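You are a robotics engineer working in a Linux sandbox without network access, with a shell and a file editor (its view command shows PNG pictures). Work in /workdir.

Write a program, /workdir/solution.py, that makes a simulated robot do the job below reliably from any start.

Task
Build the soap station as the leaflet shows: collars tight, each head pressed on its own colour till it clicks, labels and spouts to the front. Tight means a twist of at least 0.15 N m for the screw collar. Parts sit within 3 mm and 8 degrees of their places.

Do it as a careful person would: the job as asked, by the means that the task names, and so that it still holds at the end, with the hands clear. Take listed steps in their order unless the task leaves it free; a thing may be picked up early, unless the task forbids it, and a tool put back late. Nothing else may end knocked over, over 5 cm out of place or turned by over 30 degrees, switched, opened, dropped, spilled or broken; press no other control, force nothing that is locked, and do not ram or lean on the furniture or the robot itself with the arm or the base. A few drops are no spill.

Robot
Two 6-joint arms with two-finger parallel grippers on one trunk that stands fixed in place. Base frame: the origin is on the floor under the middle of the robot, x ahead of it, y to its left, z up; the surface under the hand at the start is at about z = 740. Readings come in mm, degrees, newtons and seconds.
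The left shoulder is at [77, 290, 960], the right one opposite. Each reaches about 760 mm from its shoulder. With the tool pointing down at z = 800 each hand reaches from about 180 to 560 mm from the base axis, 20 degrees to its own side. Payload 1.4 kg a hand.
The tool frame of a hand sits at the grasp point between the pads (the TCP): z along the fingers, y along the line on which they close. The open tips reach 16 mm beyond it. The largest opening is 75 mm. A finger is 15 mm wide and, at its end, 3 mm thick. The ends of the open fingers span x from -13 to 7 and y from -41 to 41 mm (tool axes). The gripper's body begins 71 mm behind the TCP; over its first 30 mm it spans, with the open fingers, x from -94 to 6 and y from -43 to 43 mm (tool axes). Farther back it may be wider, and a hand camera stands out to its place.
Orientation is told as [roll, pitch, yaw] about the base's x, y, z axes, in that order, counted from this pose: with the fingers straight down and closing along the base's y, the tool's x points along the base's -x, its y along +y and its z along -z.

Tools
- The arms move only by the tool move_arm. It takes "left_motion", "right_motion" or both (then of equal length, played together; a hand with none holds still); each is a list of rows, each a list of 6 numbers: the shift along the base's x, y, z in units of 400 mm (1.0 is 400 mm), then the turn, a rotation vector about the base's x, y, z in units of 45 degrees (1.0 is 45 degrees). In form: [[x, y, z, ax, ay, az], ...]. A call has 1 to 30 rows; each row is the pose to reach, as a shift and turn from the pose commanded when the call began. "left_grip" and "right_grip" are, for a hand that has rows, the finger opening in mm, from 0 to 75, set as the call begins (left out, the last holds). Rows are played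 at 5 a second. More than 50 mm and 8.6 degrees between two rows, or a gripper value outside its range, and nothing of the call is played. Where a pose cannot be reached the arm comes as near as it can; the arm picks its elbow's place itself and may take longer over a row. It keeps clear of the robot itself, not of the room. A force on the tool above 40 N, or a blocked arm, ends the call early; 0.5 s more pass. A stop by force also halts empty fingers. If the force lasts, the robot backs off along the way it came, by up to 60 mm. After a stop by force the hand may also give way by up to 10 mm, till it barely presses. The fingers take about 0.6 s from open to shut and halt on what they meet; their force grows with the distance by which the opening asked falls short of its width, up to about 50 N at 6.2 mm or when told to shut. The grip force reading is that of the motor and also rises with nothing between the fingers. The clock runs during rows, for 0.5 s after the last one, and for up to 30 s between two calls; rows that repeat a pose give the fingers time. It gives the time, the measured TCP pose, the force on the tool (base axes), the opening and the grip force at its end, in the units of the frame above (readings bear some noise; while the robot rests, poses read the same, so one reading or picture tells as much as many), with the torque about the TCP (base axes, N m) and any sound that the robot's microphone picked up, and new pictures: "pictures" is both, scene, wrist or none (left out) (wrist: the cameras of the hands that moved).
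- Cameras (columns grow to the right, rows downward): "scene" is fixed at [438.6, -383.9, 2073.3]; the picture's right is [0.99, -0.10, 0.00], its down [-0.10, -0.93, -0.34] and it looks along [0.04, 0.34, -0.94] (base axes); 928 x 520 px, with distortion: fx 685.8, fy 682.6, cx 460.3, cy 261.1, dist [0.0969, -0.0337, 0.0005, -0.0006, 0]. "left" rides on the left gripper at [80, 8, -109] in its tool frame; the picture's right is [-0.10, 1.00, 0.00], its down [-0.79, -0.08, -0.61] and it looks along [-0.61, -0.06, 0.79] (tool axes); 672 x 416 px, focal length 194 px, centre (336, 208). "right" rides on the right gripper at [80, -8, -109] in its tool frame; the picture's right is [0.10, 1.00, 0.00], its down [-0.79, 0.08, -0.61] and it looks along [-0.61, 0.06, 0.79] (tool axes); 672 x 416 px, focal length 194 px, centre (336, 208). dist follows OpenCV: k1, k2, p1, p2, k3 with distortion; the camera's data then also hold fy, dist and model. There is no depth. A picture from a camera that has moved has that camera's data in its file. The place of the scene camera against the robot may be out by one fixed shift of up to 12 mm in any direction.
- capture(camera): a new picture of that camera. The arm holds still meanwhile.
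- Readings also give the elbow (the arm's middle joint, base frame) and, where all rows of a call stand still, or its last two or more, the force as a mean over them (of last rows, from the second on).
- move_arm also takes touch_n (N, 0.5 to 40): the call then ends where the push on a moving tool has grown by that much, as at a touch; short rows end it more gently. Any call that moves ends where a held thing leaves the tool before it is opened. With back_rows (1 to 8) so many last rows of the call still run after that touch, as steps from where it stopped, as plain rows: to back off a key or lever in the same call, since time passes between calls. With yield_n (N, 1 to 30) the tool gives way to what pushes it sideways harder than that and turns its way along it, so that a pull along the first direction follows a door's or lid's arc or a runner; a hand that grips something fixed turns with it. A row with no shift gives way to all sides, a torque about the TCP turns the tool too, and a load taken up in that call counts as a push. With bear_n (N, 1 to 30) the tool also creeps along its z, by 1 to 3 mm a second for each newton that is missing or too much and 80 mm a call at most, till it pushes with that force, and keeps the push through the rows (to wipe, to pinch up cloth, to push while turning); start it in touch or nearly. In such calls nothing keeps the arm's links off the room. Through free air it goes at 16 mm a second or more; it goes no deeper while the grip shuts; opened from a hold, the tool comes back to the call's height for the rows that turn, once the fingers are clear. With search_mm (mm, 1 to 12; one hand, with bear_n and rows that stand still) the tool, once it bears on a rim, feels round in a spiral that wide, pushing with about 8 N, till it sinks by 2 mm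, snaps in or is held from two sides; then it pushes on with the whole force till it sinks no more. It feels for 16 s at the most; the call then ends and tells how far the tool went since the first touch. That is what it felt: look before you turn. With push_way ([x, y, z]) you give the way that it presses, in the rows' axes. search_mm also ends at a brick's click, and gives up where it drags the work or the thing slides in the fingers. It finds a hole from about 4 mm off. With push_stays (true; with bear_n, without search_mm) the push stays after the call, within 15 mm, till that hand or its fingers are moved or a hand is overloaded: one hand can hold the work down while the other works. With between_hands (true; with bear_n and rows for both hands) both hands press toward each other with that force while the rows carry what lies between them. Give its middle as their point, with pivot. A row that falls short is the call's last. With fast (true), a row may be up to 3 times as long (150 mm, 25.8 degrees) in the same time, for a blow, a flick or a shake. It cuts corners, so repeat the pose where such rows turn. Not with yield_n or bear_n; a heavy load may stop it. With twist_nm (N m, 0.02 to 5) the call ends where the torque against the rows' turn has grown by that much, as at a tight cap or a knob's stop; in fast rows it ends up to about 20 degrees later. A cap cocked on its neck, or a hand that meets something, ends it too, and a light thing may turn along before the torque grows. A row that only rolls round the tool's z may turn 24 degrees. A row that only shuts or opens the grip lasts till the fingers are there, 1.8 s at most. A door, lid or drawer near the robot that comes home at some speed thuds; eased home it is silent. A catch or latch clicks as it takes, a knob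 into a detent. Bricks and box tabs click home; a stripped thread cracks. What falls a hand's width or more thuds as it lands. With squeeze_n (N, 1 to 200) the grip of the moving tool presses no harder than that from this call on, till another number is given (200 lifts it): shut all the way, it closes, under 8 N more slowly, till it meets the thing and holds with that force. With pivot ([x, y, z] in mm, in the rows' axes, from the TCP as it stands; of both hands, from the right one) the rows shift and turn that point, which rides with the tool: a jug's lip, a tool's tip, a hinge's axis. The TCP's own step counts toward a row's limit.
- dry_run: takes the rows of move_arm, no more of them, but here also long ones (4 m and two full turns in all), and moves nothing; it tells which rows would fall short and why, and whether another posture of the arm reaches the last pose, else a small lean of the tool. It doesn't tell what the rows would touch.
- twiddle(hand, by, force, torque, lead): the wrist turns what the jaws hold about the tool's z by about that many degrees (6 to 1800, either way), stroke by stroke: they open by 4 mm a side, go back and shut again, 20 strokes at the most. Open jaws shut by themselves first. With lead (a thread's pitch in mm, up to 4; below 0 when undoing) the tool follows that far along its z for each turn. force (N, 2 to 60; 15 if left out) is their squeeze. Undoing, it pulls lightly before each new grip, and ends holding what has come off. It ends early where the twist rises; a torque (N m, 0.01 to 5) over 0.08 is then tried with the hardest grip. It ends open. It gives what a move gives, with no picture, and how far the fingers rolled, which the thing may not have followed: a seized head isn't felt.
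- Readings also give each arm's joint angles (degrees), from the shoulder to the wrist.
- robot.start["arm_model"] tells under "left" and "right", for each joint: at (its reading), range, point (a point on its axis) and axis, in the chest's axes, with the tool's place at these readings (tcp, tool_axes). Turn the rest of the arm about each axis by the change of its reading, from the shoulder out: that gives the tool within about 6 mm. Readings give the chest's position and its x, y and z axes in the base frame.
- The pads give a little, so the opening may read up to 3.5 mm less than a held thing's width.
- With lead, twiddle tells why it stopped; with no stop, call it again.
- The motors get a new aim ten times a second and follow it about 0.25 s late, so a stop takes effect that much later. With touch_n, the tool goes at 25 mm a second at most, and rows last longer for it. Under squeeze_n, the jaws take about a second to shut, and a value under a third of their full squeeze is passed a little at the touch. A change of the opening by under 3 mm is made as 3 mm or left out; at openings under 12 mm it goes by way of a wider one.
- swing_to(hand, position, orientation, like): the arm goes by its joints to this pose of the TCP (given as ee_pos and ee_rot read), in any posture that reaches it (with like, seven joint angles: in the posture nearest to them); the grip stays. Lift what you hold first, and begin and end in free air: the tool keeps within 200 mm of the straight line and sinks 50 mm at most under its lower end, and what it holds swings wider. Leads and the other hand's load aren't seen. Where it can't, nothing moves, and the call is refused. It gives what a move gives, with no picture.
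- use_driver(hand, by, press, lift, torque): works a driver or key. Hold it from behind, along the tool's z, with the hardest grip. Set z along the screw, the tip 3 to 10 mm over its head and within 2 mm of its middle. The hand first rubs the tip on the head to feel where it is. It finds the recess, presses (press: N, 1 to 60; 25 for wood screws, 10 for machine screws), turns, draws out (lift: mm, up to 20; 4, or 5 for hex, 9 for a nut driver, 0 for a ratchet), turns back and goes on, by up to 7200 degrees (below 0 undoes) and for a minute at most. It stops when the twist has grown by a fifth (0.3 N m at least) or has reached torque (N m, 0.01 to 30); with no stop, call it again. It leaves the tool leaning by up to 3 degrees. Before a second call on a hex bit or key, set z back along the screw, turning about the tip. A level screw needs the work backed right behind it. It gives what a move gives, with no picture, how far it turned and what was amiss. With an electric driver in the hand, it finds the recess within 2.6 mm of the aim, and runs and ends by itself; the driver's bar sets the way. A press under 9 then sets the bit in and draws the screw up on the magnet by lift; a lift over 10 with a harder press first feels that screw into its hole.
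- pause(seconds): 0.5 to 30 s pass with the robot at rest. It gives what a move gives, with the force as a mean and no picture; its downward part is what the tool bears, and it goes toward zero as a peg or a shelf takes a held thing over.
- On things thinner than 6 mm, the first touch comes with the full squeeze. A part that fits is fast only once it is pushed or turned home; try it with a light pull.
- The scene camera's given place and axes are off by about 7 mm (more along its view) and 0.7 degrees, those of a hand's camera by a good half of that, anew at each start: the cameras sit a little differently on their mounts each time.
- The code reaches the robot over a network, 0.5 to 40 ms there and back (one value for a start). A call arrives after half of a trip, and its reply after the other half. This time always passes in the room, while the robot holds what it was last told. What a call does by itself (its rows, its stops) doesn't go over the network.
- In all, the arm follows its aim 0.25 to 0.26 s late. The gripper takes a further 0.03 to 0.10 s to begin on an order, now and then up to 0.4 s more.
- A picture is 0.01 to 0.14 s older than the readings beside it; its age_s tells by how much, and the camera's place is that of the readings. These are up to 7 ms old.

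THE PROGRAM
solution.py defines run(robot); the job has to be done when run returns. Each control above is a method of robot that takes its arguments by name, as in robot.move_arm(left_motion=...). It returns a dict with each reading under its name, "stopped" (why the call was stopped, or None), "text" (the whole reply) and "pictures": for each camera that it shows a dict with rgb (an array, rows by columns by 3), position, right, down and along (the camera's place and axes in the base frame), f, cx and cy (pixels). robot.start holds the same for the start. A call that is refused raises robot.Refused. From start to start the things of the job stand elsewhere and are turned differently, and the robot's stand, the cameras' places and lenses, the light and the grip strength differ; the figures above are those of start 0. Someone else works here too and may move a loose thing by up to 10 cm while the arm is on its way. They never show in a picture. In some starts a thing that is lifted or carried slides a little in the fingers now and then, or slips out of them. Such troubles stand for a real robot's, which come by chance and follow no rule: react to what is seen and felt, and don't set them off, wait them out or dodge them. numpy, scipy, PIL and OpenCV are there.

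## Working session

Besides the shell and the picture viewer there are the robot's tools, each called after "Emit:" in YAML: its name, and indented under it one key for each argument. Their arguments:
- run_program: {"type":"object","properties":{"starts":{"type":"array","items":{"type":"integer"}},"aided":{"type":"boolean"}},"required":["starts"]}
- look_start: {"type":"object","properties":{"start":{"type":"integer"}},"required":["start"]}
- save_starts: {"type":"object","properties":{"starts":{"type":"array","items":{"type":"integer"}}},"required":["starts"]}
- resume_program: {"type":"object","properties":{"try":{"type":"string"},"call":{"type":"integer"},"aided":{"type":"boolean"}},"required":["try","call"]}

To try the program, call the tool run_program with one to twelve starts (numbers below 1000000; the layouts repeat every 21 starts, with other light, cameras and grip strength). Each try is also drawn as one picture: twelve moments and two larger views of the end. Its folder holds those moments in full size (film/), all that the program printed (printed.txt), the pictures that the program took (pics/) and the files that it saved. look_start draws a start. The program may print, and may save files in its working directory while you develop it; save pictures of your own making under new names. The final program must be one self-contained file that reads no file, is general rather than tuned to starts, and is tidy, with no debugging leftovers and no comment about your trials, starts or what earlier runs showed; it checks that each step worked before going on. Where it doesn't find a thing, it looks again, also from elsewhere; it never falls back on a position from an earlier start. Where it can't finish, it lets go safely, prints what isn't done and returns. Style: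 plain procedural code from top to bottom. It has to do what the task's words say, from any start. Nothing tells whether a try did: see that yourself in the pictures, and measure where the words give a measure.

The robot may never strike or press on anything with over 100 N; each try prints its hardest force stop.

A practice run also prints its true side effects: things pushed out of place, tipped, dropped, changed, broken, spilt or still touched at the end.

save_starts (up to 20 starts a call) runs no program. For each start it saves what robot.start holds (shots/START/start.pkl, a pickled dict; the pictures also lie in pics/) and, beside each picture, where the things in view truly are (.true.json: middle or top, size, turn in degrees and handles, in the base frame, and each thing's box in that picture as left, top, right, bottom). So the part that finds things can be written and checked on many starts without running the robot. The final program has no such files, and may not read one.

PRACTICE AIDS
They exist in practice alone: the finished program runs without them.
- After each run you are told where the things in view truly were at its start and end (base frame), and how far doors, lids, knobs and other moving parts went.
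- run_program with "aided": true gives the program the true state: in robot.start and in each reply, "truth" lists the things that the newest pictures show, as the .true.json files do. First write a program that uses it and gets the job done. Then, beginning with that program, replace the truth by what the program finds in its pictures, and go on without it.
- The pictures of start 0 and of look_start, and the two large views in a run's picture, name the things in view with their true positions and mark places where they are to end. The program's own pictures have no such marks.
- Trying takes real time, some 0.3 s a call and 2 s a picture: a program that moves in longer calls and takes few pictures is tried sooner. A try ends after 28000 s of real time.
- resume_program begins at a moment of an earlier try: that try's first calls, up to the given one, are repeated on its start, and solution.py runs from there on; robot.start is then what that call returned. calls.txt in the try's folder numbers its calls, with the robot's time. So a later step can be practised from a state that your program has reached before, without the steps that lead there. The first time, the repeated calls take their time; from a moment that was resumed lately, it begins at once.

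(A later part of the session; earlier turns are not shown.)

View /workdir/tmp/m.png

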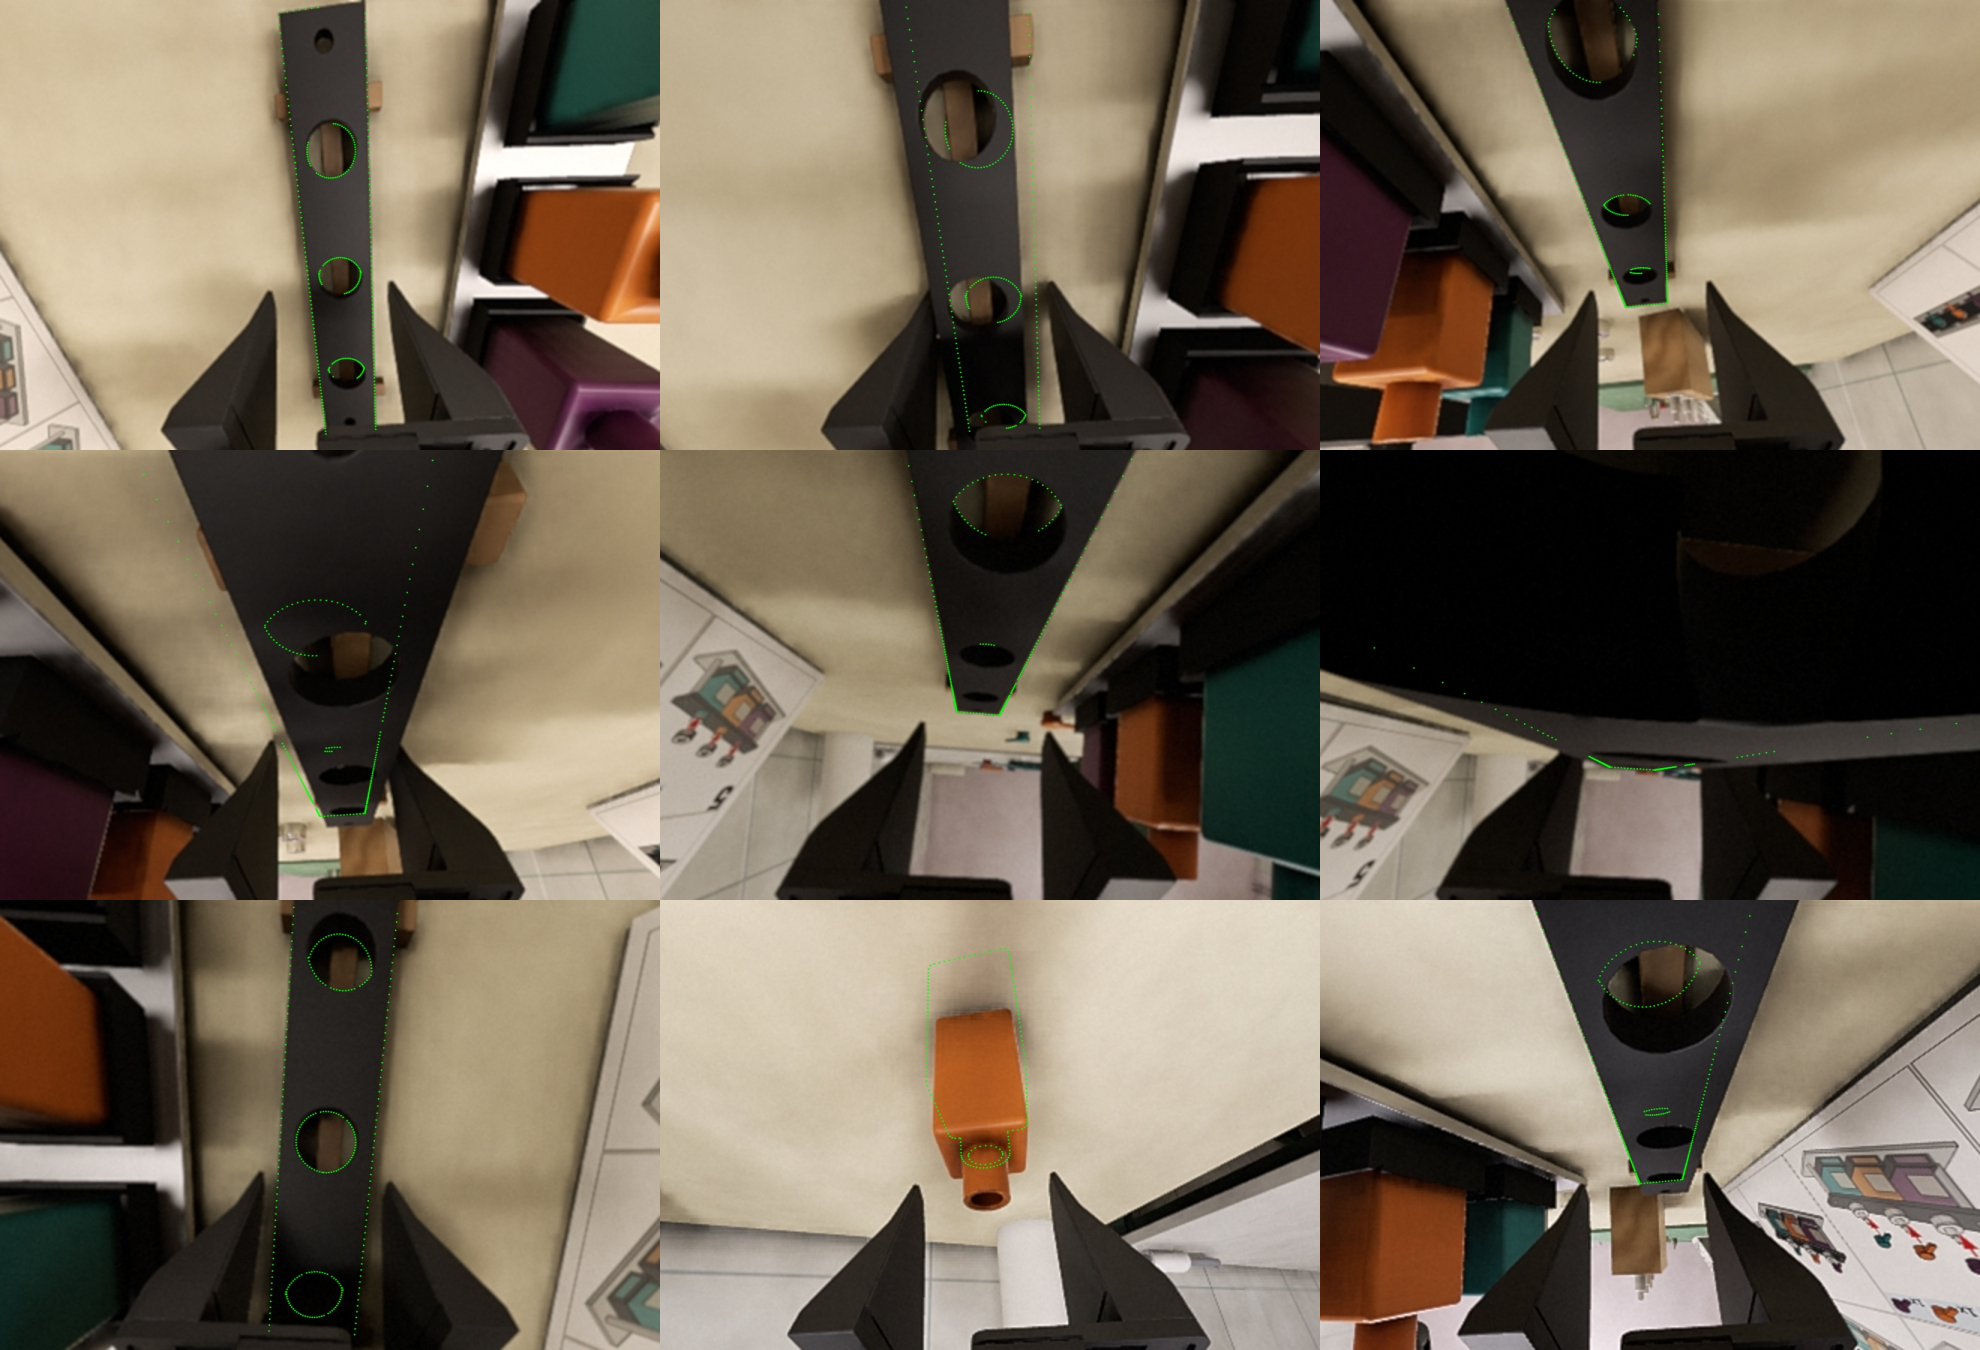

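```bash
cd /workdir && wc -l src/*.py && cat src/70_job.py
```

```text
  187 src/10_poses.py
  197 src/20_shapes.py
  263 src/30_fit.py
  197 src/40_find.py
  297 src/50_motion.py
  143 src/55_survey.py
  199 src/60_plan.py
  432 src/70_job.py
 1915 total
# ---------------------------------------------------------------- taking and putting

SQUEEZE = dict(bottle=25, bar=50, insert=30, collar=35, head=50)
SEATS = dict(bottle=FLOOR, bar=BAR_SEAT, insert=FLOOR + NECK_TOP, collar=118.0, head=152.0)
LOWEST = dict(bottle=-1, bar=7, insert=-1, collar=8, head=0)           # how far a part is lowered, above its seat
FAR_ENOUGH = dict(bottle=8, bar=14, insert=12, collar=22, head=5)      # held back above this, it has not gone in
LOOSE = dict(collar=6.0, head=2.0)                                     # how high it rests until it is fastened


def lost(thing):
    """Forget where a thing is, with all that sits on it, and give the trouble to raise."""
    set_pose(THINGS[thing['base'] or thing['name']], None)
    return Trouble(f"the {thing['name']} is no longer where it was")


def take_stock(view, point):
    """Make sure that the loose things near a point have not been moved."""
    for thing in THINGS.values():
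        if (thing['kind'] in ('block', *LIFT) and thing['base'] is None and thing['hand'] is None
                and math.dist(thing['pose'][:2, 3], point[:2]) < thing['size'] + 130):
            result = fit_things(view, group(thing), thing['pose'], on_table(thing['pose'], 4, 4), slide=9, sway=(0.3, 1.5))
            if result['length'] > 40 and result['share'] < 0.25 and looks_bare(view, thing):
                raise lost(thing)


def check_label(view, thing):
    """Make sure that a view agrees with where a bottle's label is taken to be."""
    votes = front_votes(thing, view)
    if votes[0] < votes.max() - 0.5:
        thing.update(base=None, seat=None, votes=0)
        make_sure_of_front(thing, [view])
        raise Trouble(f"the label of the {thing['name']} is on another side")


def see_loose(view, thing, pose, doubt, slide=0):
    """Correct the pose of a thing that is to be taken. Gives the pose and the doubt that is left."""
    base = THINGS[thing['base'] or thing['name']]
    members = [(other, inverse(thing['seat']) @ seat) for other, seat in group(base)] if thing['base'] else group(base)
    result = fit_things(view, members, pose, doubt, slide=slide)
    if (result['share'] < 0.25 and (slide or result['length'] > 30)) or apart(result['pose'], thing['pose']) > 16:
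        raise lost(thing)
    return result['pose'], result['doubt']


def see_held(view, slack=1):
    """Correct the grasp by a picture: the thing may have sunk or swung between the fingers, a big one also shifted."""
    arm, thing = ARMS[view['hand']], THINGS[view['held']]
    pose = camera(view) @ inverse(arm['grasp'] @ arm['mount'])
    pads = arm['grasp'] @ shift(z=8)
    swing = (6, 4, 8) if thing['kind'] == 'bar' else (0.5, 3, 0.5)
    doubt = (spread((*swing, 0.8, 0.4, 0.8), pads) + spread((0, 0, 3, 0, 0, 4), shift(*pads[:3, 3]))
             + spread((0, 0, 0, slack, 0, slack), pads) * (thing['size'] > 110))
    result = fit_thing(view, thing, doubt, pose, sway=(0, 0), slide=9)
    if result['share'] > 0.3:
        view['grasp'] = arm['grasp'] = inverse(arm['mount'] @ result['in_camera'])


def holds(hand):
    return JOB['reply'][hand + '_opening'] > 6


def shut(hand, thing, grip, squeeze):
    play(hand, [], grip=0, rest=6, squeeze_n=squeeze)
    if not (holds(hand) and grip['width'] * 0.7 - 3 < JOB['reply'][hand + '_opening'] < grip['width'] + 6):
        play(hand, [], grip=grip['opening'], rest=3)
        glide(hand, lifted(tool(hand), 35))
        raise Trouble(f"the fingers missed the {thing['name']}")


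def let_go(hand, rise):
    """Open the fingers and go up."""
    T = tool(hand)
    play(hand, [], grip=min(75, JOB['reply'][hand + '_opening'] + 12), rest=4)
    ARMS[hand].update(held=None, grasp=None)
    glide(hand, lifted(T, rise))


def take(hand, thing, grip):
    arm, lift = ARMS[hand], LIFT[thing['kind']]
    thing['tried'].append((hand, thing['pose'] @ grip['pose']))
    travel(hand, lifted(thing['pose'] @ grip['pose'], min(lift, 70)), grip['opening'])
    view = look(hand)
    take_stock(view, thing['pose'][:3, 3])
    eye = inverse(thing['pose']) @ camera(view)
    pose, doubt = see_loose(view, thing, thing['pose'], on_table(thing['pose'], 4, 3) + spread((0.3, 0.3, 0.3, 1, 1, 1), eye)
                            + spread((0, 0, 0, 0, 0, 2), inverse(upright(thing['pose'], 0)) @ thing['pose']), slide=12)
    if thing['kind'] == 'bottle':
        check_label(view, thing)
    for attempt in range(3):
        descend(hand, pose @ grip['pose'], 9)
        pose, doubt = see_loose(look(hand), thing, pose, doubt)
        miss = (inverse(pose @ grip['pose']) @ tool(hand))[:3, 3]
        if np.abs(miss).max() < 2.5:
            break
    if np.abs(miss).max() > 6:
        glide(hand, lifted(tool(hand), 35))
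        raise Trouble(f"the fingers do not get to the {thing['name']}")
    shut(hand, thing, grip, SQUEEZE[thing['kind']])
    miss = inverse(pose @ grip['pose']) @ tool(hand)
    arm.update(held=thing['name'], grasp=grip['held'] @ miss @ shift(y=-miss[1, 3]))
    thing.update(hand=hand, pose=pose @ grip['pose'] @ inverse(grip['held']))
    glide(hand, lifted(tool(hand), lift))
    if not holds(hand):
        raise dropped(hand)
    see_held(look(hand), 4 if grip['skew'] else 1)


def lower(hand, T, start, end):
    """Go down towards a pose, from one height above it to another, until something holds the tool back."""
    descend(hand, raised(T, start))
    for height in np.linspace(start, end, math.ceil((start - end) / 4) + 1)[1:]:
        nudge(hand, raised(T, height))
        lag = -shortfall(hand, raised(T, height))[5]
        if lag > 4.5:
            nudge(hand, raised(T, height + lag - 1))
            return


def set_down(hand, pose):
    """Put the held thing down on its way, or back where it came from."""
    thing = THINGS[ARMS[hand]['held']]
    travel(hand, lifted(pose @ ARMS[hand]['grasp'], LIFT[thing['kind']]))
    see_held(look(hand))
    lower(hand, pose @ ARMS[hand]['grasp'], 10, -6)
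    if apart(pose, thing['pose']) > 1:
        thing.update(base=None, seat=None)
    thing.update(hand=None, pose=pose, last=pose)
    let_go(hand, LIFT[thing['kind']])


def see_station(view, station=None, doubt=None):
    """Where the holder lies for this hand in this posture, and the doubt about it. An earlier result may be given."""
    holder = THINGS['holder']
    if station is not None:
        result = fit_things(view, group(holder), station, doubt, sway=(0.2, 1.2))
        return result['pose'], result['doubt']
    for sway, slide in (((0.5, 2.5), 6), ((1.5, 6), 21)):
        result = fit_things(view, group(holder), holder['pose'], spread(np.full(6, 0.01)), sway=sway, slide=slide)
        if result['share'] > 0.25 or result['length'] < 25:
            return result['pose'], result['doubt']
    raise lost(holder)


def see_place(view, station, seat):
    """Where a part is to go: the bottle and what is already on it have some play."""
    stack = [(thing, inverse(seat) @ place) for thing, place in group(THINGS['holder'])[1:]
             if thing['kind'] != 'bar' and apart(raised(place, seat[2, 3] - place[2, 3]), seat) < 10]
    if not stack:
        return station @ seat
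    return fit_things(view, stack[1:] or stack, station @ seat, spread((0.2, 0.2, 0.5, 0.6, 0.6, 0.1)), sway=(0, 0))['pose']


def viewpoints(hand, goal):
    """From where a seat is looked at, as shifts of the held part from its goal; the last is straight above it.

    The bar hides the holder unless it is held aside, and a hand that leans far has to draw back to see it.
    """
    arm = ARMS[hand]
    kind, T = THINGS[arm['held']]['kind'], goal @ arm['grasp']
    if kind == 'bar':
        return [shift(*goal[:3, 1] * aside) @ shift(z=height) for aside, height in ((-40, 42), (40, 42), (0, 35))
                if not aside or leeway(hand, shift(*goal[:3, 1] * aside) @ raised(T, height)) > 2]
    if kind != 'insert':
        return [shift(z=HOVER[kind])]
    points, first = np.vstack([hand_points(hand, 13), load_points(hand)]), shift(z=HOVER[kind])
    for back in range(30, 151, 30):
        farther = shift(*-T[:2, 2] * back, HOVER[kind] + 5)
        if in_sight(hand, first @ T, moved(goal, (0, 0, -12))) or leeway(hand, farther @ T) < 3:
            break
        first = farther if clearance(moved(farther @ T, points)) > 8 else first
    return [first, shift(z=45)]


def line_up(hand, seat):
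    """Bring the held part over its seat by what the camera shows. Gives the pose that it is to have."""
    arm = ARMS[hand]
    kind = THINGS[arm['held']]['kind']
    station, doubt, goal = None, None, THINGS['holder']['pose'] @ seat
    for offset in viewpoints(hand, goal):
        if station is None:
            travel(hand, offset @ goal @ arm['grasp'])
        else:
            glide(hand, raised(goal @ arm['grasp'], HOVER[kind]))
            glide(hand, offset @ goal @ arm['grasp'])
        view = look(hand)
        see_held(view)
        station, doubt = see_station(view, station, doubt)
        goal = station @ seat if kind == 'bar' else see_place(view, station, seat)
    glide(hand, offset @ goal @ arm['grasp'])
    return goal


def put(hand, seat):
    """Lower the held part into or onto its place and let it go. If it is held back, try a little to each side."""
    arm, holder = ARMS[hand], THINGS['holder']
    thing = THINGS[arm['held']]
    kind = thing['kind']
    for ahead, aside in ((0, 0), (2, 0), (-2, 0), (0, 0), (0, 2), (0, -2)):
        goal = line_up(hand, seat)
        goal = shift(*moved(turn('z', heading(goal @ arm['grasp'] @ DOWN)), (ahead, aside, 0))) @ goal
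        lower(hand, goal @ arm['grasp'], ENTRY[kind], LOWEST[kind])
        see_held(look(hand))
        if (inverse(goal) @ tool(hand) @ inverse(arm['grasp']))[2, 3] < FAR_ENOUGH[kind]:
            thing.update(hand=None, seen=False, fast=kind not in LOOSE, clicked=False, turned=0, tried=[])
            set_seat(thing, holder, raised(seat, LOOSE.get(kind, 0)))
            let_go(hand, 70 if kind == 'bottle' else 50)
            return
        glide(hand, raised(goal @ arm['grasp'], HOVER[kind]))
    raise Trouble(f"the {thing['name']} does not go in")


def see_seated(view, thing, seat):
    """Where a seat is for this hand, and the turn and shift by which the part on it is off; None if that doesn't show."""
    goal = see_station(view)[0] @ seat
    tip = 1 if thing['kind'] in LOOSE else 2
    result = fit_thing(view, thing, spread((tip, tip, 5, 1, 1, 6)), goal @ inverse(seat) @ thing['seat'], sway=(0, 0), slide=12)
    return goal, untwist(inverse(goal) @ result['pose']) if result['share'] > 0.33 else None


def check(thing, seat):
    """Make sure that a part sits in its place, as far down as it should by now; if not, note where it is."""
    holder, hand, last = THINGS['holder'], min(SIDE, key=lambda hand: apart(tool(hand), thing['pose'])), None
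    for view in itertools.chain([look(hand)], views_of(thing['pose'][:3, 3], count=3)):
        error = see_seated(view, thing, seat)[1]
        if error is None:
            continue
        last, room = error, 3 if thing['fast'] else 3 + 3 * LOOSE[thing['kind']]
        if (np.abs(error[:2]).max() < 6 and np.hypot(*error[3:5]) < 3 and -4 < error[5] < room
                and (abs(error[2]) < 5 or not thing['fast'] or thing['kind'] in ('insert', 'collar'))):
            if thing['kind'] == 'bottle':
                check_label(view, thing)
            thing['seen'] = True
            return
    if thing['clicked'] or thing['turned']:
        thing.update(seen=True, fast=False)
    else:
        thing.update(base=None, seat=None)
        set_pose(thing, None if last is None else holder['pose'] @ seat @ twist(last))
    raise Trouble(f"the {thing['name']} does not sit right")


# ---------------------------------------------------------------- fastening

def collar_grip(pose, yaw, lean):
    return shift(*pose[:3, 3]) @ grip_at((0, 0, 0), yaw, lean, 33, 0, 4.5)['pose']


def plan_strokes(thing):
    """The hand, the lean and the first and last yaw for the longest clockwise strokes on a collar."""
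    best = None
    for hand, lean in itertools.product(SIDE, (0, 10, 20, 30, 40)):
        yaws = as_polar(hand, thing['pose'])[0] + np.arange(100, -101, -5)
        points = hand_points(hand, 45)
        poses = [collar_grip(raised(thing['pose'], -LOOSE['collar']), yaw, lean) for yaw in yaws]
        fine = [min(leeway(hand, T), leeway(hand, raised(T, 50))) > 6 and clearance(moved(T, points), [thing['name']]) > 3.5
                for T in poses]
        runs, count = ndimage.label(fine)
        for part in (yaws[runs == number + 1] for number in range(count)):
            merit = np.ptp(part) - 1.5 * lean - apart(tool(hand), thing['pose']) / 15
            if np.ptp(part) >= 30 and (best is None or merit > best[0]):
                best = merit, hand, lean, part[0], part[-1]
    if best is None:
        raise Stuck(f"the {thing['name']} can't be turned")
    return best[1:]


def tighten(thing, seat):
    """Screw a collar down, stroke by stroke, until the twist has risen well above what is asked."""
    def twist_now():
        return JOB['reply'][hand + '_torque'][2]

    hand, lean, first, last = plan_strokes(thing)
    travel(hand, raised(collar_grip(thing['pose'], first, lean), 42), 45)
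    goal, error = see_seated(look(hand), thing, seat)
    pose = goal @ shift(*np.clip(thing['seat'][:3, 3] - seat[:3, 3] if error is None else error[3:], (-2, -2, 0), (2, 2, 8)))
    descend(hand, collar_grip(pose, first, lean), 9)
    levels = []
    while thing['turned'] < 1800:
        shut(hand, thing, dict(width=33, opening=45), 50)
        yaw, careful = first, 0
        while yaw > last:
            step = min(4 if careful else 40, yaw - last)
            pose[2, 3] = max(goal[2, 3], pose[2, 3] - step * 3 / 360)
            poses = [raised(collar_grip(pose, yaw - step * share, lean), -3) for share in np.linspace(0, 1, int(step / 8) + 2)[1:]]
            stopped = play(hand, poses, may_stop=True, **({} if careful else dict(twist_nm=0.22)))
            reached = yaw + wrapped(as_polar(hand, tool(hand))[[0, 3]].sum() - yaw) if stopped else yaw - step
            thing['turned'], yaw = thing['turned'] + max(yaw - reached, 1), reached
            level = np.median(levels) if levels else 0.0
            if careful and twist_now() > level + 0.33:
                nudge(hand, collar_grip(pose, yaw + 6, lean))
                let_go(hand, 50)
                thing.update(seen=False, fast=True)
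                set_seat(thing, THINGS['holder'], seat)
                return
            if stopped or twist_now() > level + 0.2:
                careful = 6
            elif not careful:
                levels.append(twist_now())
            careful = max(0, careful - 1)
        play(hand, [], grip=45, rest=4)
        play(hand, [collar_grip(pose, yaw, lean) for yaw in np.linspace(last, first, int((first - last) / 8) + 2)])
    glide(hand, raised(tool(hand), 50))
    thing.update(base=None, seat=None)
    raise Trouble(f"the {thing['name']} does not get tight")


def push_down(hand, T):
    """Push down from a pose, ever harder, until there is a click. Tells whether there was one."""
    idle, push = JOB['reply'][hand + '_contact_force'][2], 0
    for depth in range(3, 70, 3):
        stopped = nudge(hand, braced(hand, raised(T, -depth), push), may_stop=True)
        if 'snap' in str(JOB['reply'].get('heard')):
            return True
        if stopped or np.linalg.norm(shortfall(hand, T)[3:5]) > 14:
            break
        push = JOB['reply'][hand + '_contact_force'][2] - idle
        push = push + 2 if push > 4 else 0
    return False


def press(thing, seat):
    """Take hold of a head on its stem, turn its spout to the front and push until it clicks."""
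    options = usable(thing, [thing['pose']], 'take')
    if not options:
        raise Stuck(f"the {thing['name']} can't be pressed")
    _, hand, number, _ = options[0]
    grip = GRIPS['head'][number]
    thing['tried'].append((hand, thing['pose'] @ grip['pose']))
    travel(hand, raised(thing['pose'] @ grip['pose'], LIFT['head']), grip['opening'])
    goal, error = see_seated(look(hand), thing, seat)
    if error is None:
        thing['seen'] = False
        raise Trouble(f"the {thing['name']} does not show on its stem")
    goal = goal @ shift(*error[3:])
    descend(hand, goal @ turn('z', error[2]) @ grip['pose'], 9)
    shut(hand, thing, grip, SQUEEZE['head'])
    T = goal @ grip['pose']
    nudge(hand, T)
    thing['clicked'] = thing['clicked'] or push_down(hand, T)
    glide(hand, raised(T, -3), 6)
    let_go(hand, 50)
    if not thing['clicked']:
        raise Trouble(f"the {thing['name']} does not click")
    thing.update(seen=False, fast=True)
    set_seat(thing, THINGS['holder'], seat)


# ---------------------------------------------------------------- the job

def empty_hands():
    """Put back what a hand still holds, and open fingers that are shut on something that stays."""
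    for hand, arm in ARMS.items():
        if arm['held'] and not holds(hand):
            raise dropped(hand)
        if arm['held']:
            set_down(hand, THINGS[arm['held']]['pose'])
        elif arm['shut']:
            let_go(hand, 50)


def recover():
    empty_hands()
    for thing in list(THINGS.values()):
        if thing['pose'] is None and thing['base'] is None:
            search(thing)


def bring(kind, colour, seat):
    """Carry the handiest fitting part to a seat on the holder, or first to a better place on the table."""
    holder = THINGS['holder']
    plans = [(plan_carry(thing, holder['pose'] @ seat), thing) for thing in THINGS.values()
             if thing['kind'] == kind and thing['base'] != 'holder' and thing['colour'] in (None, colour)]
    if not any(plan for plan, _ in plans):
        raise Trouble(f'no {kind} for the {colour} pocket can be brought')
    plan, thing = min((item for item in plans if item[0]), key=lambda item: item[0]['cost'] + 8 * ('relay' in item[0]))
    take(plan['hand'], thing, plan['grip'])
    if 'relay' not in plan:
        put(plan['hand'], inverse(holder['pose']) @ plan['goal'])
        return
    set_down(plan['hand'], plan['goal'])
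    if front_in_doubt(thing):
        make_sure_of_front(thing, [look(plan['hand'])])


def fit_part(kind, colour, x):
    """Bring, check and fasten one part, and deal with what goes wrong on the way. Tells whether it is done."""
    seat, troubles = shift(x, 0, SEATS[kind]), 0
    for step in range(14):
        try:
            recover()
            thing = next((thing for thing, place in group(THINGS['holder'])
                          if thing['kind'] == kind and abs(place[0, 3] - x) < 1), None)
            if thing is None:
                bring(kind, colour, seat)
            elif not thing['seen']:
                check(thing, upright(thing['seat'], SEATS[kind]))
            elif not thing['fast']:
                (tighten if kind == 'collar' else press)(thing, upright(thing['seat'], SEATS[kind]))
            else:
                return True
        except Trouble as trouble:
            print(f'Trouble: {trouble}')
            troubles += 1
            if troubles == 4:
                break
    return False


def assemble():
    """Do the leaflet's steps in their order. Within a step the farthest pocket comes first; one that fails, again at the end."""
    pockets = sorted(zip(COLOURS, (-PITCH, 0, PITCH)),
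                     key=lambda pocket: -np.linalg.norm(moved(THINGS['holder']['pose'], (pocket[1], 0, 0))))
    for kind in SEATS:
        left = [('middle', 0)] if kind == 'bar' else pockets
        for attempt in range(2):
            left = [pocket for pocket in left if not fit_part(kind, *pocket)]
        if left:
            raise Stuck(f'the {kind} for the {left[0][0]} pocket could not be fitted')


def run(robot):
    begin(robot)
    try:
        survey()
        assemble()
    except (Trouble, Stuck) as reason:
        print(f'Not done: {reason}, and the steps after it are left')
    for step in (empty_hands, lambda: park('left'), lambda: park('right')):
        try:
            step()
        except Trouble as trouble:
            print(f'Not done: {trouble}')
```

```bash
cd /workdir && cat src/50_motion.py src/55_survey.py
```

```text
# ---------------------------------------------------------------- keeping clear

def hand_points(hand, opening):
    return np.vstack([PALM_SKINS[hand]] + [FINGER_SKINS[side] + (0, side * opening / 2, 0) for side in (-1, 1)])


def gap_to(points, pose, bulk):
    """The least distance from points to a bulk at this pose; below zero they are inside."""
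    local = moved(inverse(pose), points)
    least = np.inf
    for x, y, length, width, radius, bottom, top in bulk:
        u, v = np.abs(local[:, 0] - x) - length + radius, np.abs(local[:, 1] - y) - width + radius
        level = np.hypot(np.maximum(u, 0), np.maximum(v, 0)) + np.minimum(np.maximum(u, v), 0) - radius
        height = np.maximum(bottom - local[:, 2], local[:, 2] - top)
        outside = np.hypot(np.maximum(level, 0), np.maximum(height, 0))
        least = min(least, (outside + np.minimum(np.maximum(level, height), 0)).min())
    return least


def clearance(points, without=()):
    """The least distance from points in the room to the things; 40 at the most."""
    low, high, least = points.min(0), points.max(0), 40.0
    for name, thing in THINGS.items():
        if name not in without and thing['hand'] is None and thing['pose'] is not None:
            place = thing['pose'][:3, 3]
            if math.hypot(*np.maximum(np.maximum(low - place, place - high), 0)) < thing['size'] + least:
                least = min(least, gap_to(points, thing['pose'], BULK[thing['kind']]))
    return least


def as_polar(hand, T):
    """A tool pose as azimuth and distance from the shoulder, height, yaw from the azimuth, lean and tilt."""
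    x, y = T[:2, 3] - shoulder(hand)[:2, 3]
    azimuth, R = math.degrees(math.atan2(y, x)), T @ DOWN
    return np.array([azimuth, math.hypot(x, y), T[2, 3], wrapped(heading(R) - azimuth),
                     math.degrees(math.asin(np.clip(R[2, 0], -1, 1))), math.degrees(math.atan2(R[2, 1], R[2, 2]))])


def from_polar(hand, polar):
    azimuth, distance, z, yaw, lean, tilt = polar
    x, y = moved(shoulder(hand) @ turn('z', azimuth), (distance, 0, 0))[:2]
    return aim((x, y, z), azimuth + yaw, lean, tilt)


def polar_line(hand, a, b):
    """Poses from a to b, both polar, about 20 mm or 4 degrees apart."""
    change = b - a
    length = np.linalg.norm([math.radians(change[0]) * max(a[1], b[1]), change[1], change[2]])
    count = max(1, math.ceil(max(length / 20, np.abs([change[0] + change[3], *change[4:]]).sum() / 4)))
    return [from_polar(hand, a + change * (i + 1) / count) for i in range(count)]


def route(hand, start, goal, opening, load=None, level=False):
    """Poses that lead from start to goal within reach and clear of everything, or None.

    The load is points on what the hand holds; with level, it is not tipped on the way.
    Where it can, the way leads high, above anything that may have been put on the table unseen.
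    """
    points = hand_points(hand, opening) if load is None else np.vstack([hand_points(hand, opening), load])

    def room(T):
        """The clearance at a pose, and the height above the table."""
        there = moved(T, points)
        return min(clearance(there), there[:, 2].min() - TABLE), there[:, 2].min() - TABLE

    def passable(T, high):
        wanted = min(18, *(gap - 1.5 + 0.15 * max(0, apart(T, end) - 20) for end, gap, _ in ends))
        floor = min(130 * high, *(low - 2 + max(0, math.dist(T[:2, 3], end[:2, 3]) - 15) for end, _, low in ends))
        return leeway(hand, T) > least_leeway and np.greater(room(T), (wanted, floor)).all()

    def free(p, q, high=False):
        poses = polar_line(hand, p, q)
        return all(passable(T, high) for T in poses[::-4] + poses)

    def over(high):
        """A way up, across and down again."""
        for height, distance in itertools.product(np.arange(min(a[2], b[2]), 1060, 30), (800, 560, 450)):
            way = [a] + [np.r_[end[0], min(end[1], distance), max(end[2], height), end[3:]] for end in (a, b)] + [b]
            if all(free(way[i], way[i + 1], high) for i in (1, 0, 2)):
                return way
        return None

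    def grow(tree, target):
        """Add a branch towards the target to a list of (polar pose, way to it)."""
        node, way = min(tree, key=lambda item: np.linalg.norm((item[0] - target) * weights))
        share = min(1.0, 120 / (np.linalg.norm((target - node) * weights) + 1e-6))
        new = node + (target - node) * share
        if free(node, new):
            tree.append((new, way + [new]))
            return share == 1 or grow(tree, target)
        return False

    def roundabout():
        """A way found by growing trees from both ends until they meet."""
        low = np.r_[min(a[0], b[0]) - 35, 200, 800, -140, np.minimum(a, b)[4:] - (0 if level else 20, 0)]
        top = np.r_[max(a[0], b[0]) + 35, 680, 1090, 140, np.maximum(a, b)[4:] + (0 if level else 25, 0)]
        trees, chance = ([(a, [a])], [(b, [b])]), np.random.default_rng(0)
        for attempt in range(700):
            this, other = trees[attempt % 2], trees[1 - attempt % 2]
            size = len(this)
            target = chance.uniform(low, top)
            if attempt % 3 == 0:
                target = this[0][0] + (target - this[0][0]) * chance.random(6) / 2
            grow(this, np.minimum(target, (np.inf,) * 4 + (86, np.inf)))
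            if len(this) > size and grow(other, this[-1][0]):
                return trees[0][-1][1] + trees[1][-1][1][-2::-1]
        return None

    ends = [(start, *room(start)), (goal, *room(goal))]
    least_leeway = min(2, leeway(hand, start) - 1, leeway(hand, goal) - 1)
    a, b, weights = as_polar(hand, start), as_polar(hand, goal), np.array([7, 1, 1, 2, 3.5, 3.5])
    high_way = [a, b] if free(a, b, True) else over(True)
    way = high_way or over(False) or roundabout()
    if way is None:
        return None
    poses, at = [], 0
    while at < len(way) - 1:
        to = next(i for i in range(len(way) - 1, at, -1) if i == at + 1 or free(way[at], way[i], bool(high_way)))
        poses, at = poses + polar_line(hand, way[at], way[to]), to
    return poses


# ---------------------------------------------------------------- moving

PARKING = (30, 260, 1000, 0, 0)
WRIST_STIFFNESS = 240.0   # N mm for each degree


def as_row(start, T):
    return np.r_[(T[:3, 3] - start[:3, 3]) / 400, untwist(T @ inverse(start))[:3] / 45]


def command_for(hand, T):
    """The pose to command so that the tool truly comes to this one."""
    command = shoulder(hand) @ forward(hand, joints_for(hand, T)[0])
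    trim = ARMS[hand]['trim']
    return shift(*command[:3, 3]) @ twist(trim) @ shift(*-command[:3, 3]) @ command


def play(hand, poses, grip=None, rest=0, **options):
    """Move the tool through these poses, then rest for some rows."""
    commands = [command_for(hand, T) for T in poses]
    if grip is not None:
        options[hand + '_grip'], ARMS[hand]['shut'] = float(grip), grip == 0
    return send(hand, commands + (commands[-1:] or [ARMS[hand]['command']]) * rest, **options)


def in_steps(commands):
    """The poses after the first, with more between them where a step is too long for one row."""
    steps = []
    for before, command in zip(commands, commands[1:]):
        row = as_row(before, command)
        count = max(1, math.ceil(max(np.linalg.norm(row[:3]) * 400 / 45, np.linalg.norm(row[3:]) * 45 / 8.2)))
        steps += [shift(*(before[:3, 3] + row[:3] * 400 * share)) @ twist(np.r_[row[3:] * 45 * share, 0, 0, 0])
                  @ shift(*-before[:3, 3]) @ before for share in np.arange(1, count + 1) / count]
    return steps


def dropped(hand):
    """Note that a hand no longer holds its thing, and give the trouble to raise."""
    thing = THINGS[ARMS[hand]['held']]
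    thing.update(hand=None, base=None, seat=None, pose=None, last=tool(hand))
    ARMS[hand].update(held=None, grasp=None)
    return Trouble(f"the {thing['name']} slipped out of the fingers")


def send(hand, commands, may_stop=False, **options):
    """Give the arm rows for these commanded poses. Gives why it stopped, if it may, or None."""
    arm = ARMS[hand]
    while commands:
        commands = in_steps([arm['command']] + commands)
        rows = [as_row(arm['command'], command) for command in commands[:30]]
        rows = list(itertools.takewhile(lambda row: np.linalg.norm(row[3:]) < 3.7, rows))
        try:
            reply = JOB['reply'] = JOB['robot'].move_arm(**{hand + '_motion': [row.tolist() for row in rows]}, **options)
        except JOB['robot'].Refused as refusal:
            raise Trouble(f'a move of the {hand} hand was refused: {refusal}') from None
        arm['command'], commands = commands[len(rows) - 1], commands[len(rows):]
        if reply['stopped'] or 'out of reach' in reply['text']:
            arm['command'], arm['trim'] = read_pose(hand), np.zeros(6)
        if arm['held'] and 'left the tool' in str(reply['stopped']):
            raise dropped(hand)
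        if reply['stopped'] and not may_stop:
            raise Trouble(f"the {hand} hand was stopped: {reply['stopped']}")
        if reply['stopped']:
            return reply['stopped']
    return None


def meets_body(hand, poses):
    """Ask the robot whether its own body is in the way of these poses, which lead on from where the tool is."""
    some = poses[::-math.ceil(len(poses) / 30)][::-1]
    rows = [as_row(ARMS[hand]['command'], command_for(hand, T)).tolist() for T in some]
    try:
        return "robot's body" in JOB['robot'].dry_run(**{hand + '_motion': rows})['text']
    except JOB['robot'].Refused:
        return False


def glide(hand, T, speed=12.0, **options):
    """Move straight to a pose, gently at both ends, at about this many mm a row."""
    arm = ARMS[hand]
    start = true_pose(hand, backward(hand, inverse(shoulder(hand)) @ arm['command'])[0], arm['errors'])
    start = shift(*start[:3, 3]) @ inverse(twist(arm['trim'])) @ shift(*-start[:3, 3]) @ start
    change = untwist(inverse(start) @ T)
    count = 3 + int(max(np.linalg.norm(change[3:]), 3 * np.linalg.norm(change[:3])) / speed)
    return play(hand, [start @ twist(change * (1 - math.cos(math.pi * (i + 1) / count)) / 2) for i in range(count)], **options)


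def shortfall(hand, T):
    """The turn and shift, in the room's axes, that the tool lacks to this pose."""
    row = as_row(tool(hand), T)
    return np.r_[row[3:] * 45, row[:3] * 400]


def nudge(hand, T, **options):
    """A short, gentle move."""
    before = ARMS[hand]['command']
    change = untwist(inverse(before) @ command_for(hand, T))
    return send(hand, [before @ twist(change * share) for share in (0.15, 0.5, 0.85, 1)], **options)


def steer(hand, T):
    """Make up for what the soft joints fall short of this pose, in the moves to come."""
    limit = np.repeat((3.0, 12.0), 3)
    ARMS[hand]['trim'] = np.clip(ARMS[hand]['trim'] + shortfall(hand, T) * (0.3, 0.3, 0.3, 0.5, 0.5, 0.3), -limit, limit)


def braced(hand, T, push):
    """The pose to aim at so that the soft wrist gives way to this one when the tool pushes down."""
    q = joints_for(hand, T)[0]
    levers = np.array([(forward(hand, q + step) - forward(hand, q))[2, 3] for step in np.eye(6)[3:]]) / math.radians(1)
    return true_pose(hand, q - np.r_[0, 0, 0, push * levers / WRIST_STIFFNESS], ARMS[hand]['errors'])


def descend(hand, T, start=12):
    """Come down to this pose in short, even steps, steering on the way, so that friction keeps its direction."""
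    glide(hand, raised(T, start + 3), 8)
    nudge(hand, raised(T, start))
    for height in range(start, 0, -3):
        steer(hand, raised(T, height))
        nudge(hand, raised(T, height - 3))


def load_points(hand):
    """Points on what the hand holds, in the tool's axes."""
    arm = ARMS[hand]
    return moved(inverse(arm['grasp']), THINGS[arm['held']]['skin']) if arm['held'] else None


def post(hand, azimuth, distance, z, yaw, lean):
    """A pose given for the left hand, or its mirror image for the right one."""
    return from_polar(hand, (azimuth * SIDE[hand], distance, z, yaw * SIDE[hand], lean, 0))


def travel(hand, goal, grip=None, alone=True):
    """Go to a pose round whatever is in the way, with the other hand parked."""
    if alone:
        park('left' if hand == 'right' else 'right')
    arm = ARMS[hand]
    opening = max(JOB['reply'][hand + '_opening'], grip or 0)
    level = bool(arm['held']) and THINGS[arm['held']]['kind'] in ('bottle', 'bar')
    poses = route(hand, tool(hand), goal, opening, load_points(hand), level)
    if poses is None:
        raise Trouble(f'the {hand} hand has no free way')
    arm['trim'] = np.zeros(6)
    play(hand, poses[:1] + poses[1:-2:2] + poses[-2:], grip)
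    if apart(tool(hand), goal) > 30:
        raise Trouble(f'the {hand} hand does not get to its place')


def park(hand):
    if apart(tool(hand), post(hand, *PARKING)) > 40:
        travel(hand, post(hand, *PARKING), alone=False)


def look(hand):
    return make_view(hand, JOB['robot'].capture(camera=hand)['pictures'][hand])


def in_sight(hand, T, point):
    """Whether a point is within the camera's picture with the tool at this pose."""
    view = make_view(hand, JOB['robot'].start['pictures'][hand])
    return in_picture(view, moved(inverse(T @ ARMS[hand]['mount']), point))


def begin(robot):
    JOB.update(robot=robot, reply=robot.start)
    THINGS.clear()
    add_thing('stand', 'stand', np.eye(4))
    for hand in SIDE:
        picture = robot.start['pictures'][hand]
        eye = shift(*picture['position'])
        eye[:3, :3] = Rotation.from_matrix(np.array([picture['right'], picture['down'], picture['along']]).T).as_matrix()
        ARMS[hand] = dict(mount=inverse(read_pose(hand)) @ eye, command=read_pose(hand), trim=np.zeros(6),
                          held=None, grasp=None, shut=False)
        set_errors(hand, np.zeros(18))
# ---------------------------------------------------------------- looking round

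# Where each hand takes its first pictures: azimuth, distance, height, yaw and lean.
SURVEY = ((-35, 300, 970, 0, 10), (-25, 380, 980, 0, 40), (-30, 380, 950, 40, 0), (-35, 410, 950, -50, 8),
          (0, 330, 960, -70, 15), (25, 380, 970, -90, 10), (10, 360, 990, 0, 35), (-10, 380, 970, 95, 10), PARKING)


def views_from(places):
    """A view from each of these (hand, tool pose) that there is a way to."""
    for hand, T in places:
        if route(hand, tool(hand), T, 75):
            travel(hand, T, 75)
            yield look(hand)


def survey_views():
    return list(views_from((hand, post(hand, *place)) for hand in SIDE for place in SURVEY))


def vantages(point, hands):
    """(hand, tool pose, camera's place) for the views that can be had of a point."""
    options = []
    for hand, yaw, lean, aside in itertools.product(hands, range(0, 360, 20), (0, -20, 20, 40, 55), (0, -150, 150)):
        T = aim(point, yaw, lean) @ shift(-20, aside, -170 + abs(aside) / 2)
        T = raised(T, max(0, TABLE + 165 - T[2, 3]))
        if leeway(hand, T) > 8 and clearance(moved(T, hand_points(hand, 75))) > 25:
            options.append((hand, T, (T @ ARMS[hand]['mount'])[:3, 3]))
    return options


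def views_of(point, hands=tuple(SIDE), count=5, side=None):
    """New views of a point, each from as far as can be from those before; with a side, only from that direction."""
    options, eyes = vantages(point, hands), []
    if side is not None:
        options = [item for item in options if (item[2] - point) @ side > 0.45 * math.dist(item[2], point) + 20]
    for _ in range(min(count, len(options))):
        hand, T, eye = options.pop(int(np.argmax([
            min((math.dist(eye, other) for other in eyes), default=0) - apart(T, tool(hand)) / 4 for hand, T, eye in options])))
        eyes.append(eye)
        yield from views_from([(hand, T)])


def good_fits(views, guesses, **options):
    """(view, fit of the holder) for those of one hand's views in which the holder fits well."""
    fits = [(view, fit_thing(view, THINGS['holder'], on_table(guess, 3, 1), guess, **options))
            for view, guess in zip(views, guesses)]
    usual = np.percentile([result['share'] for _, result in fits], 80)
    return [(view, result) for view, result in fits if result['share'] > max(0.3, 0.72 * usual) and result['length'] > 40]


def gauge(views):
    """Find the holder, and by it the errors of both arms. Tells whether that worked."""
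    def own(hand):
        return [view for view in views if view['hand'] == hand]

    def sightings(hand):
        return good_fits(own(hand), itertools.repeat(holder['pose']), slide=9, sway=(1, 4))

    holder = add_thing('holder', 'holder')
    seen = {hand: [(candidates(holder, [view], shift(), 1, reach=450) or [(0, shift())])[0] for view in own(hand)]
            for hand in SIDE}
    best, first = max(seen['left'] + seen['right'], key=lambda item: item[0])[1], []
    for hand in SIDE:
        guesses = [turned_like(pose, best) if apart(pose, best) < 70 else best for _, pose in seen[hand]]
        first.append(good_fits(own(hand), guesses, slide=18, sway=(3, 10)))
    if min(map(len, first)) < 2:
        return False
    holder['pose'] = best
    calibrate_arms(first[0] + first[1])
    find_leaflet(views)
    for hand in SIDE:
        views.extend(views_of(raised(holder['pose'], 40)[:3, 3], [hand], 8 - len(sightings(hand))))
    calibrate_arms(sightings('left') + sightings('right'))
    set_pose(holder, holder['pose'])
    return True


def find_leaflet(views):
    """The leaflet is only something to keep clear of."""
    THINGS.pop('leaflet', None)
    leaflet = add_thing('leaflet', 'leaflet')
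    for score, pose in candidates(leaflet, views, shift(), 1):
        if score > 0.45:
            set_pose(leaflet, pose)
    if leaflet['pose'] is None:
        del THINGS['leaflet']


def make_sure_of_front(thing, views):
    """Tell the front from these views and, while it is in doubt, from views of the two likeliest sides."""
    find_front(thing, views)
    sides = [-(thing['pose'] @ turn('z', k * SYMMETRY[thing['kind']]))[:3, 1] for k in np.argsort(-thing['votes'])[:2]]
    middle = moved(thing['pose'], (0, 0, 45))
    more = itertools.chain(*(views_of(middle, count=2, side=side) for side in sides))
    while front_in_doubt(thing) and (view := next(more, None)):
        find_front(thing, [view])
    if thing['kind'] == 'holder' and front_in_doubt(thing):
        raise Stuck("the front of the holder can't be told")


def search(thing):
    """Look for a thing round where it last was, then all over the table."""
    views = survey_views()
    if thing['last'] is not None:
        views += views_of((*thing['last'][:2, 3], TABLE + 20), count=3)
        find(thing, views, 9, centre=thing['last'][:2, 3], reach=250)
    if thing['pose'] is None:
        find(thing, views, 9)
    if thing['pose'] is None:
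        for place in ((750, 300), (750, -100), (500, -500), (250, -200), (250, 200), (500, 550)):
            views += views_of((*place, TABLE), count=2)
        if not find(thing, views, 9):
            raise Stuck(f"the {thing['name']} is nowhere to be seen")
    if thing['kind'] in ('holder', 'bottle'):
        make_sure_of_front(thing, views)


def survey():
    """Find everything that the job needs."""
    views = survey_views()
    for hand in SIDE:
        calibrate_mount(hand, [view for view in views if view['hand'] == hand])
    if not gauge(views):
        for place in ((350, 200), (350, -200), (550, 0)):
            for hand in SIDE:
                views += views_of((*place, TABLE), [hand], 2)
        if not gauge(views):
            raise Stuck('the holder is nowhere to be seen')
    find_leaflet(views)
    block = add_thing('block', 'block')
    for number in (1, 2, 3):
        set_seat(add_thing(f'insert {number}', 'insert'), block, shift(60 * (number - 2), 0, 100.5))
    loose = ([block, add_thing('bar', 'bar')]
             + [add_thing(f'{colour} {kind}', kind, None, colour) for kind in ('bottle', 'head') for colour in COLOURS]
             + [add_thing(f'collar {number}', 'collar') for number in (1, 2, 3)])
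    for thing in loose:
        find(thing, views)
    for thing in [THINGS['holder']] + loose:
        if thing['pose'] is None:
            search(thing)
        elif thing['kind'] in ('holder', 'bottle'):
            make_sure_of_front(thing, views)
    JOB['places'] = [thing['pose'][:2, 3] for thing in loose] + [JOB['robot'].start[hand + '_ee_pos'][:2] for hand in SIDE]
```

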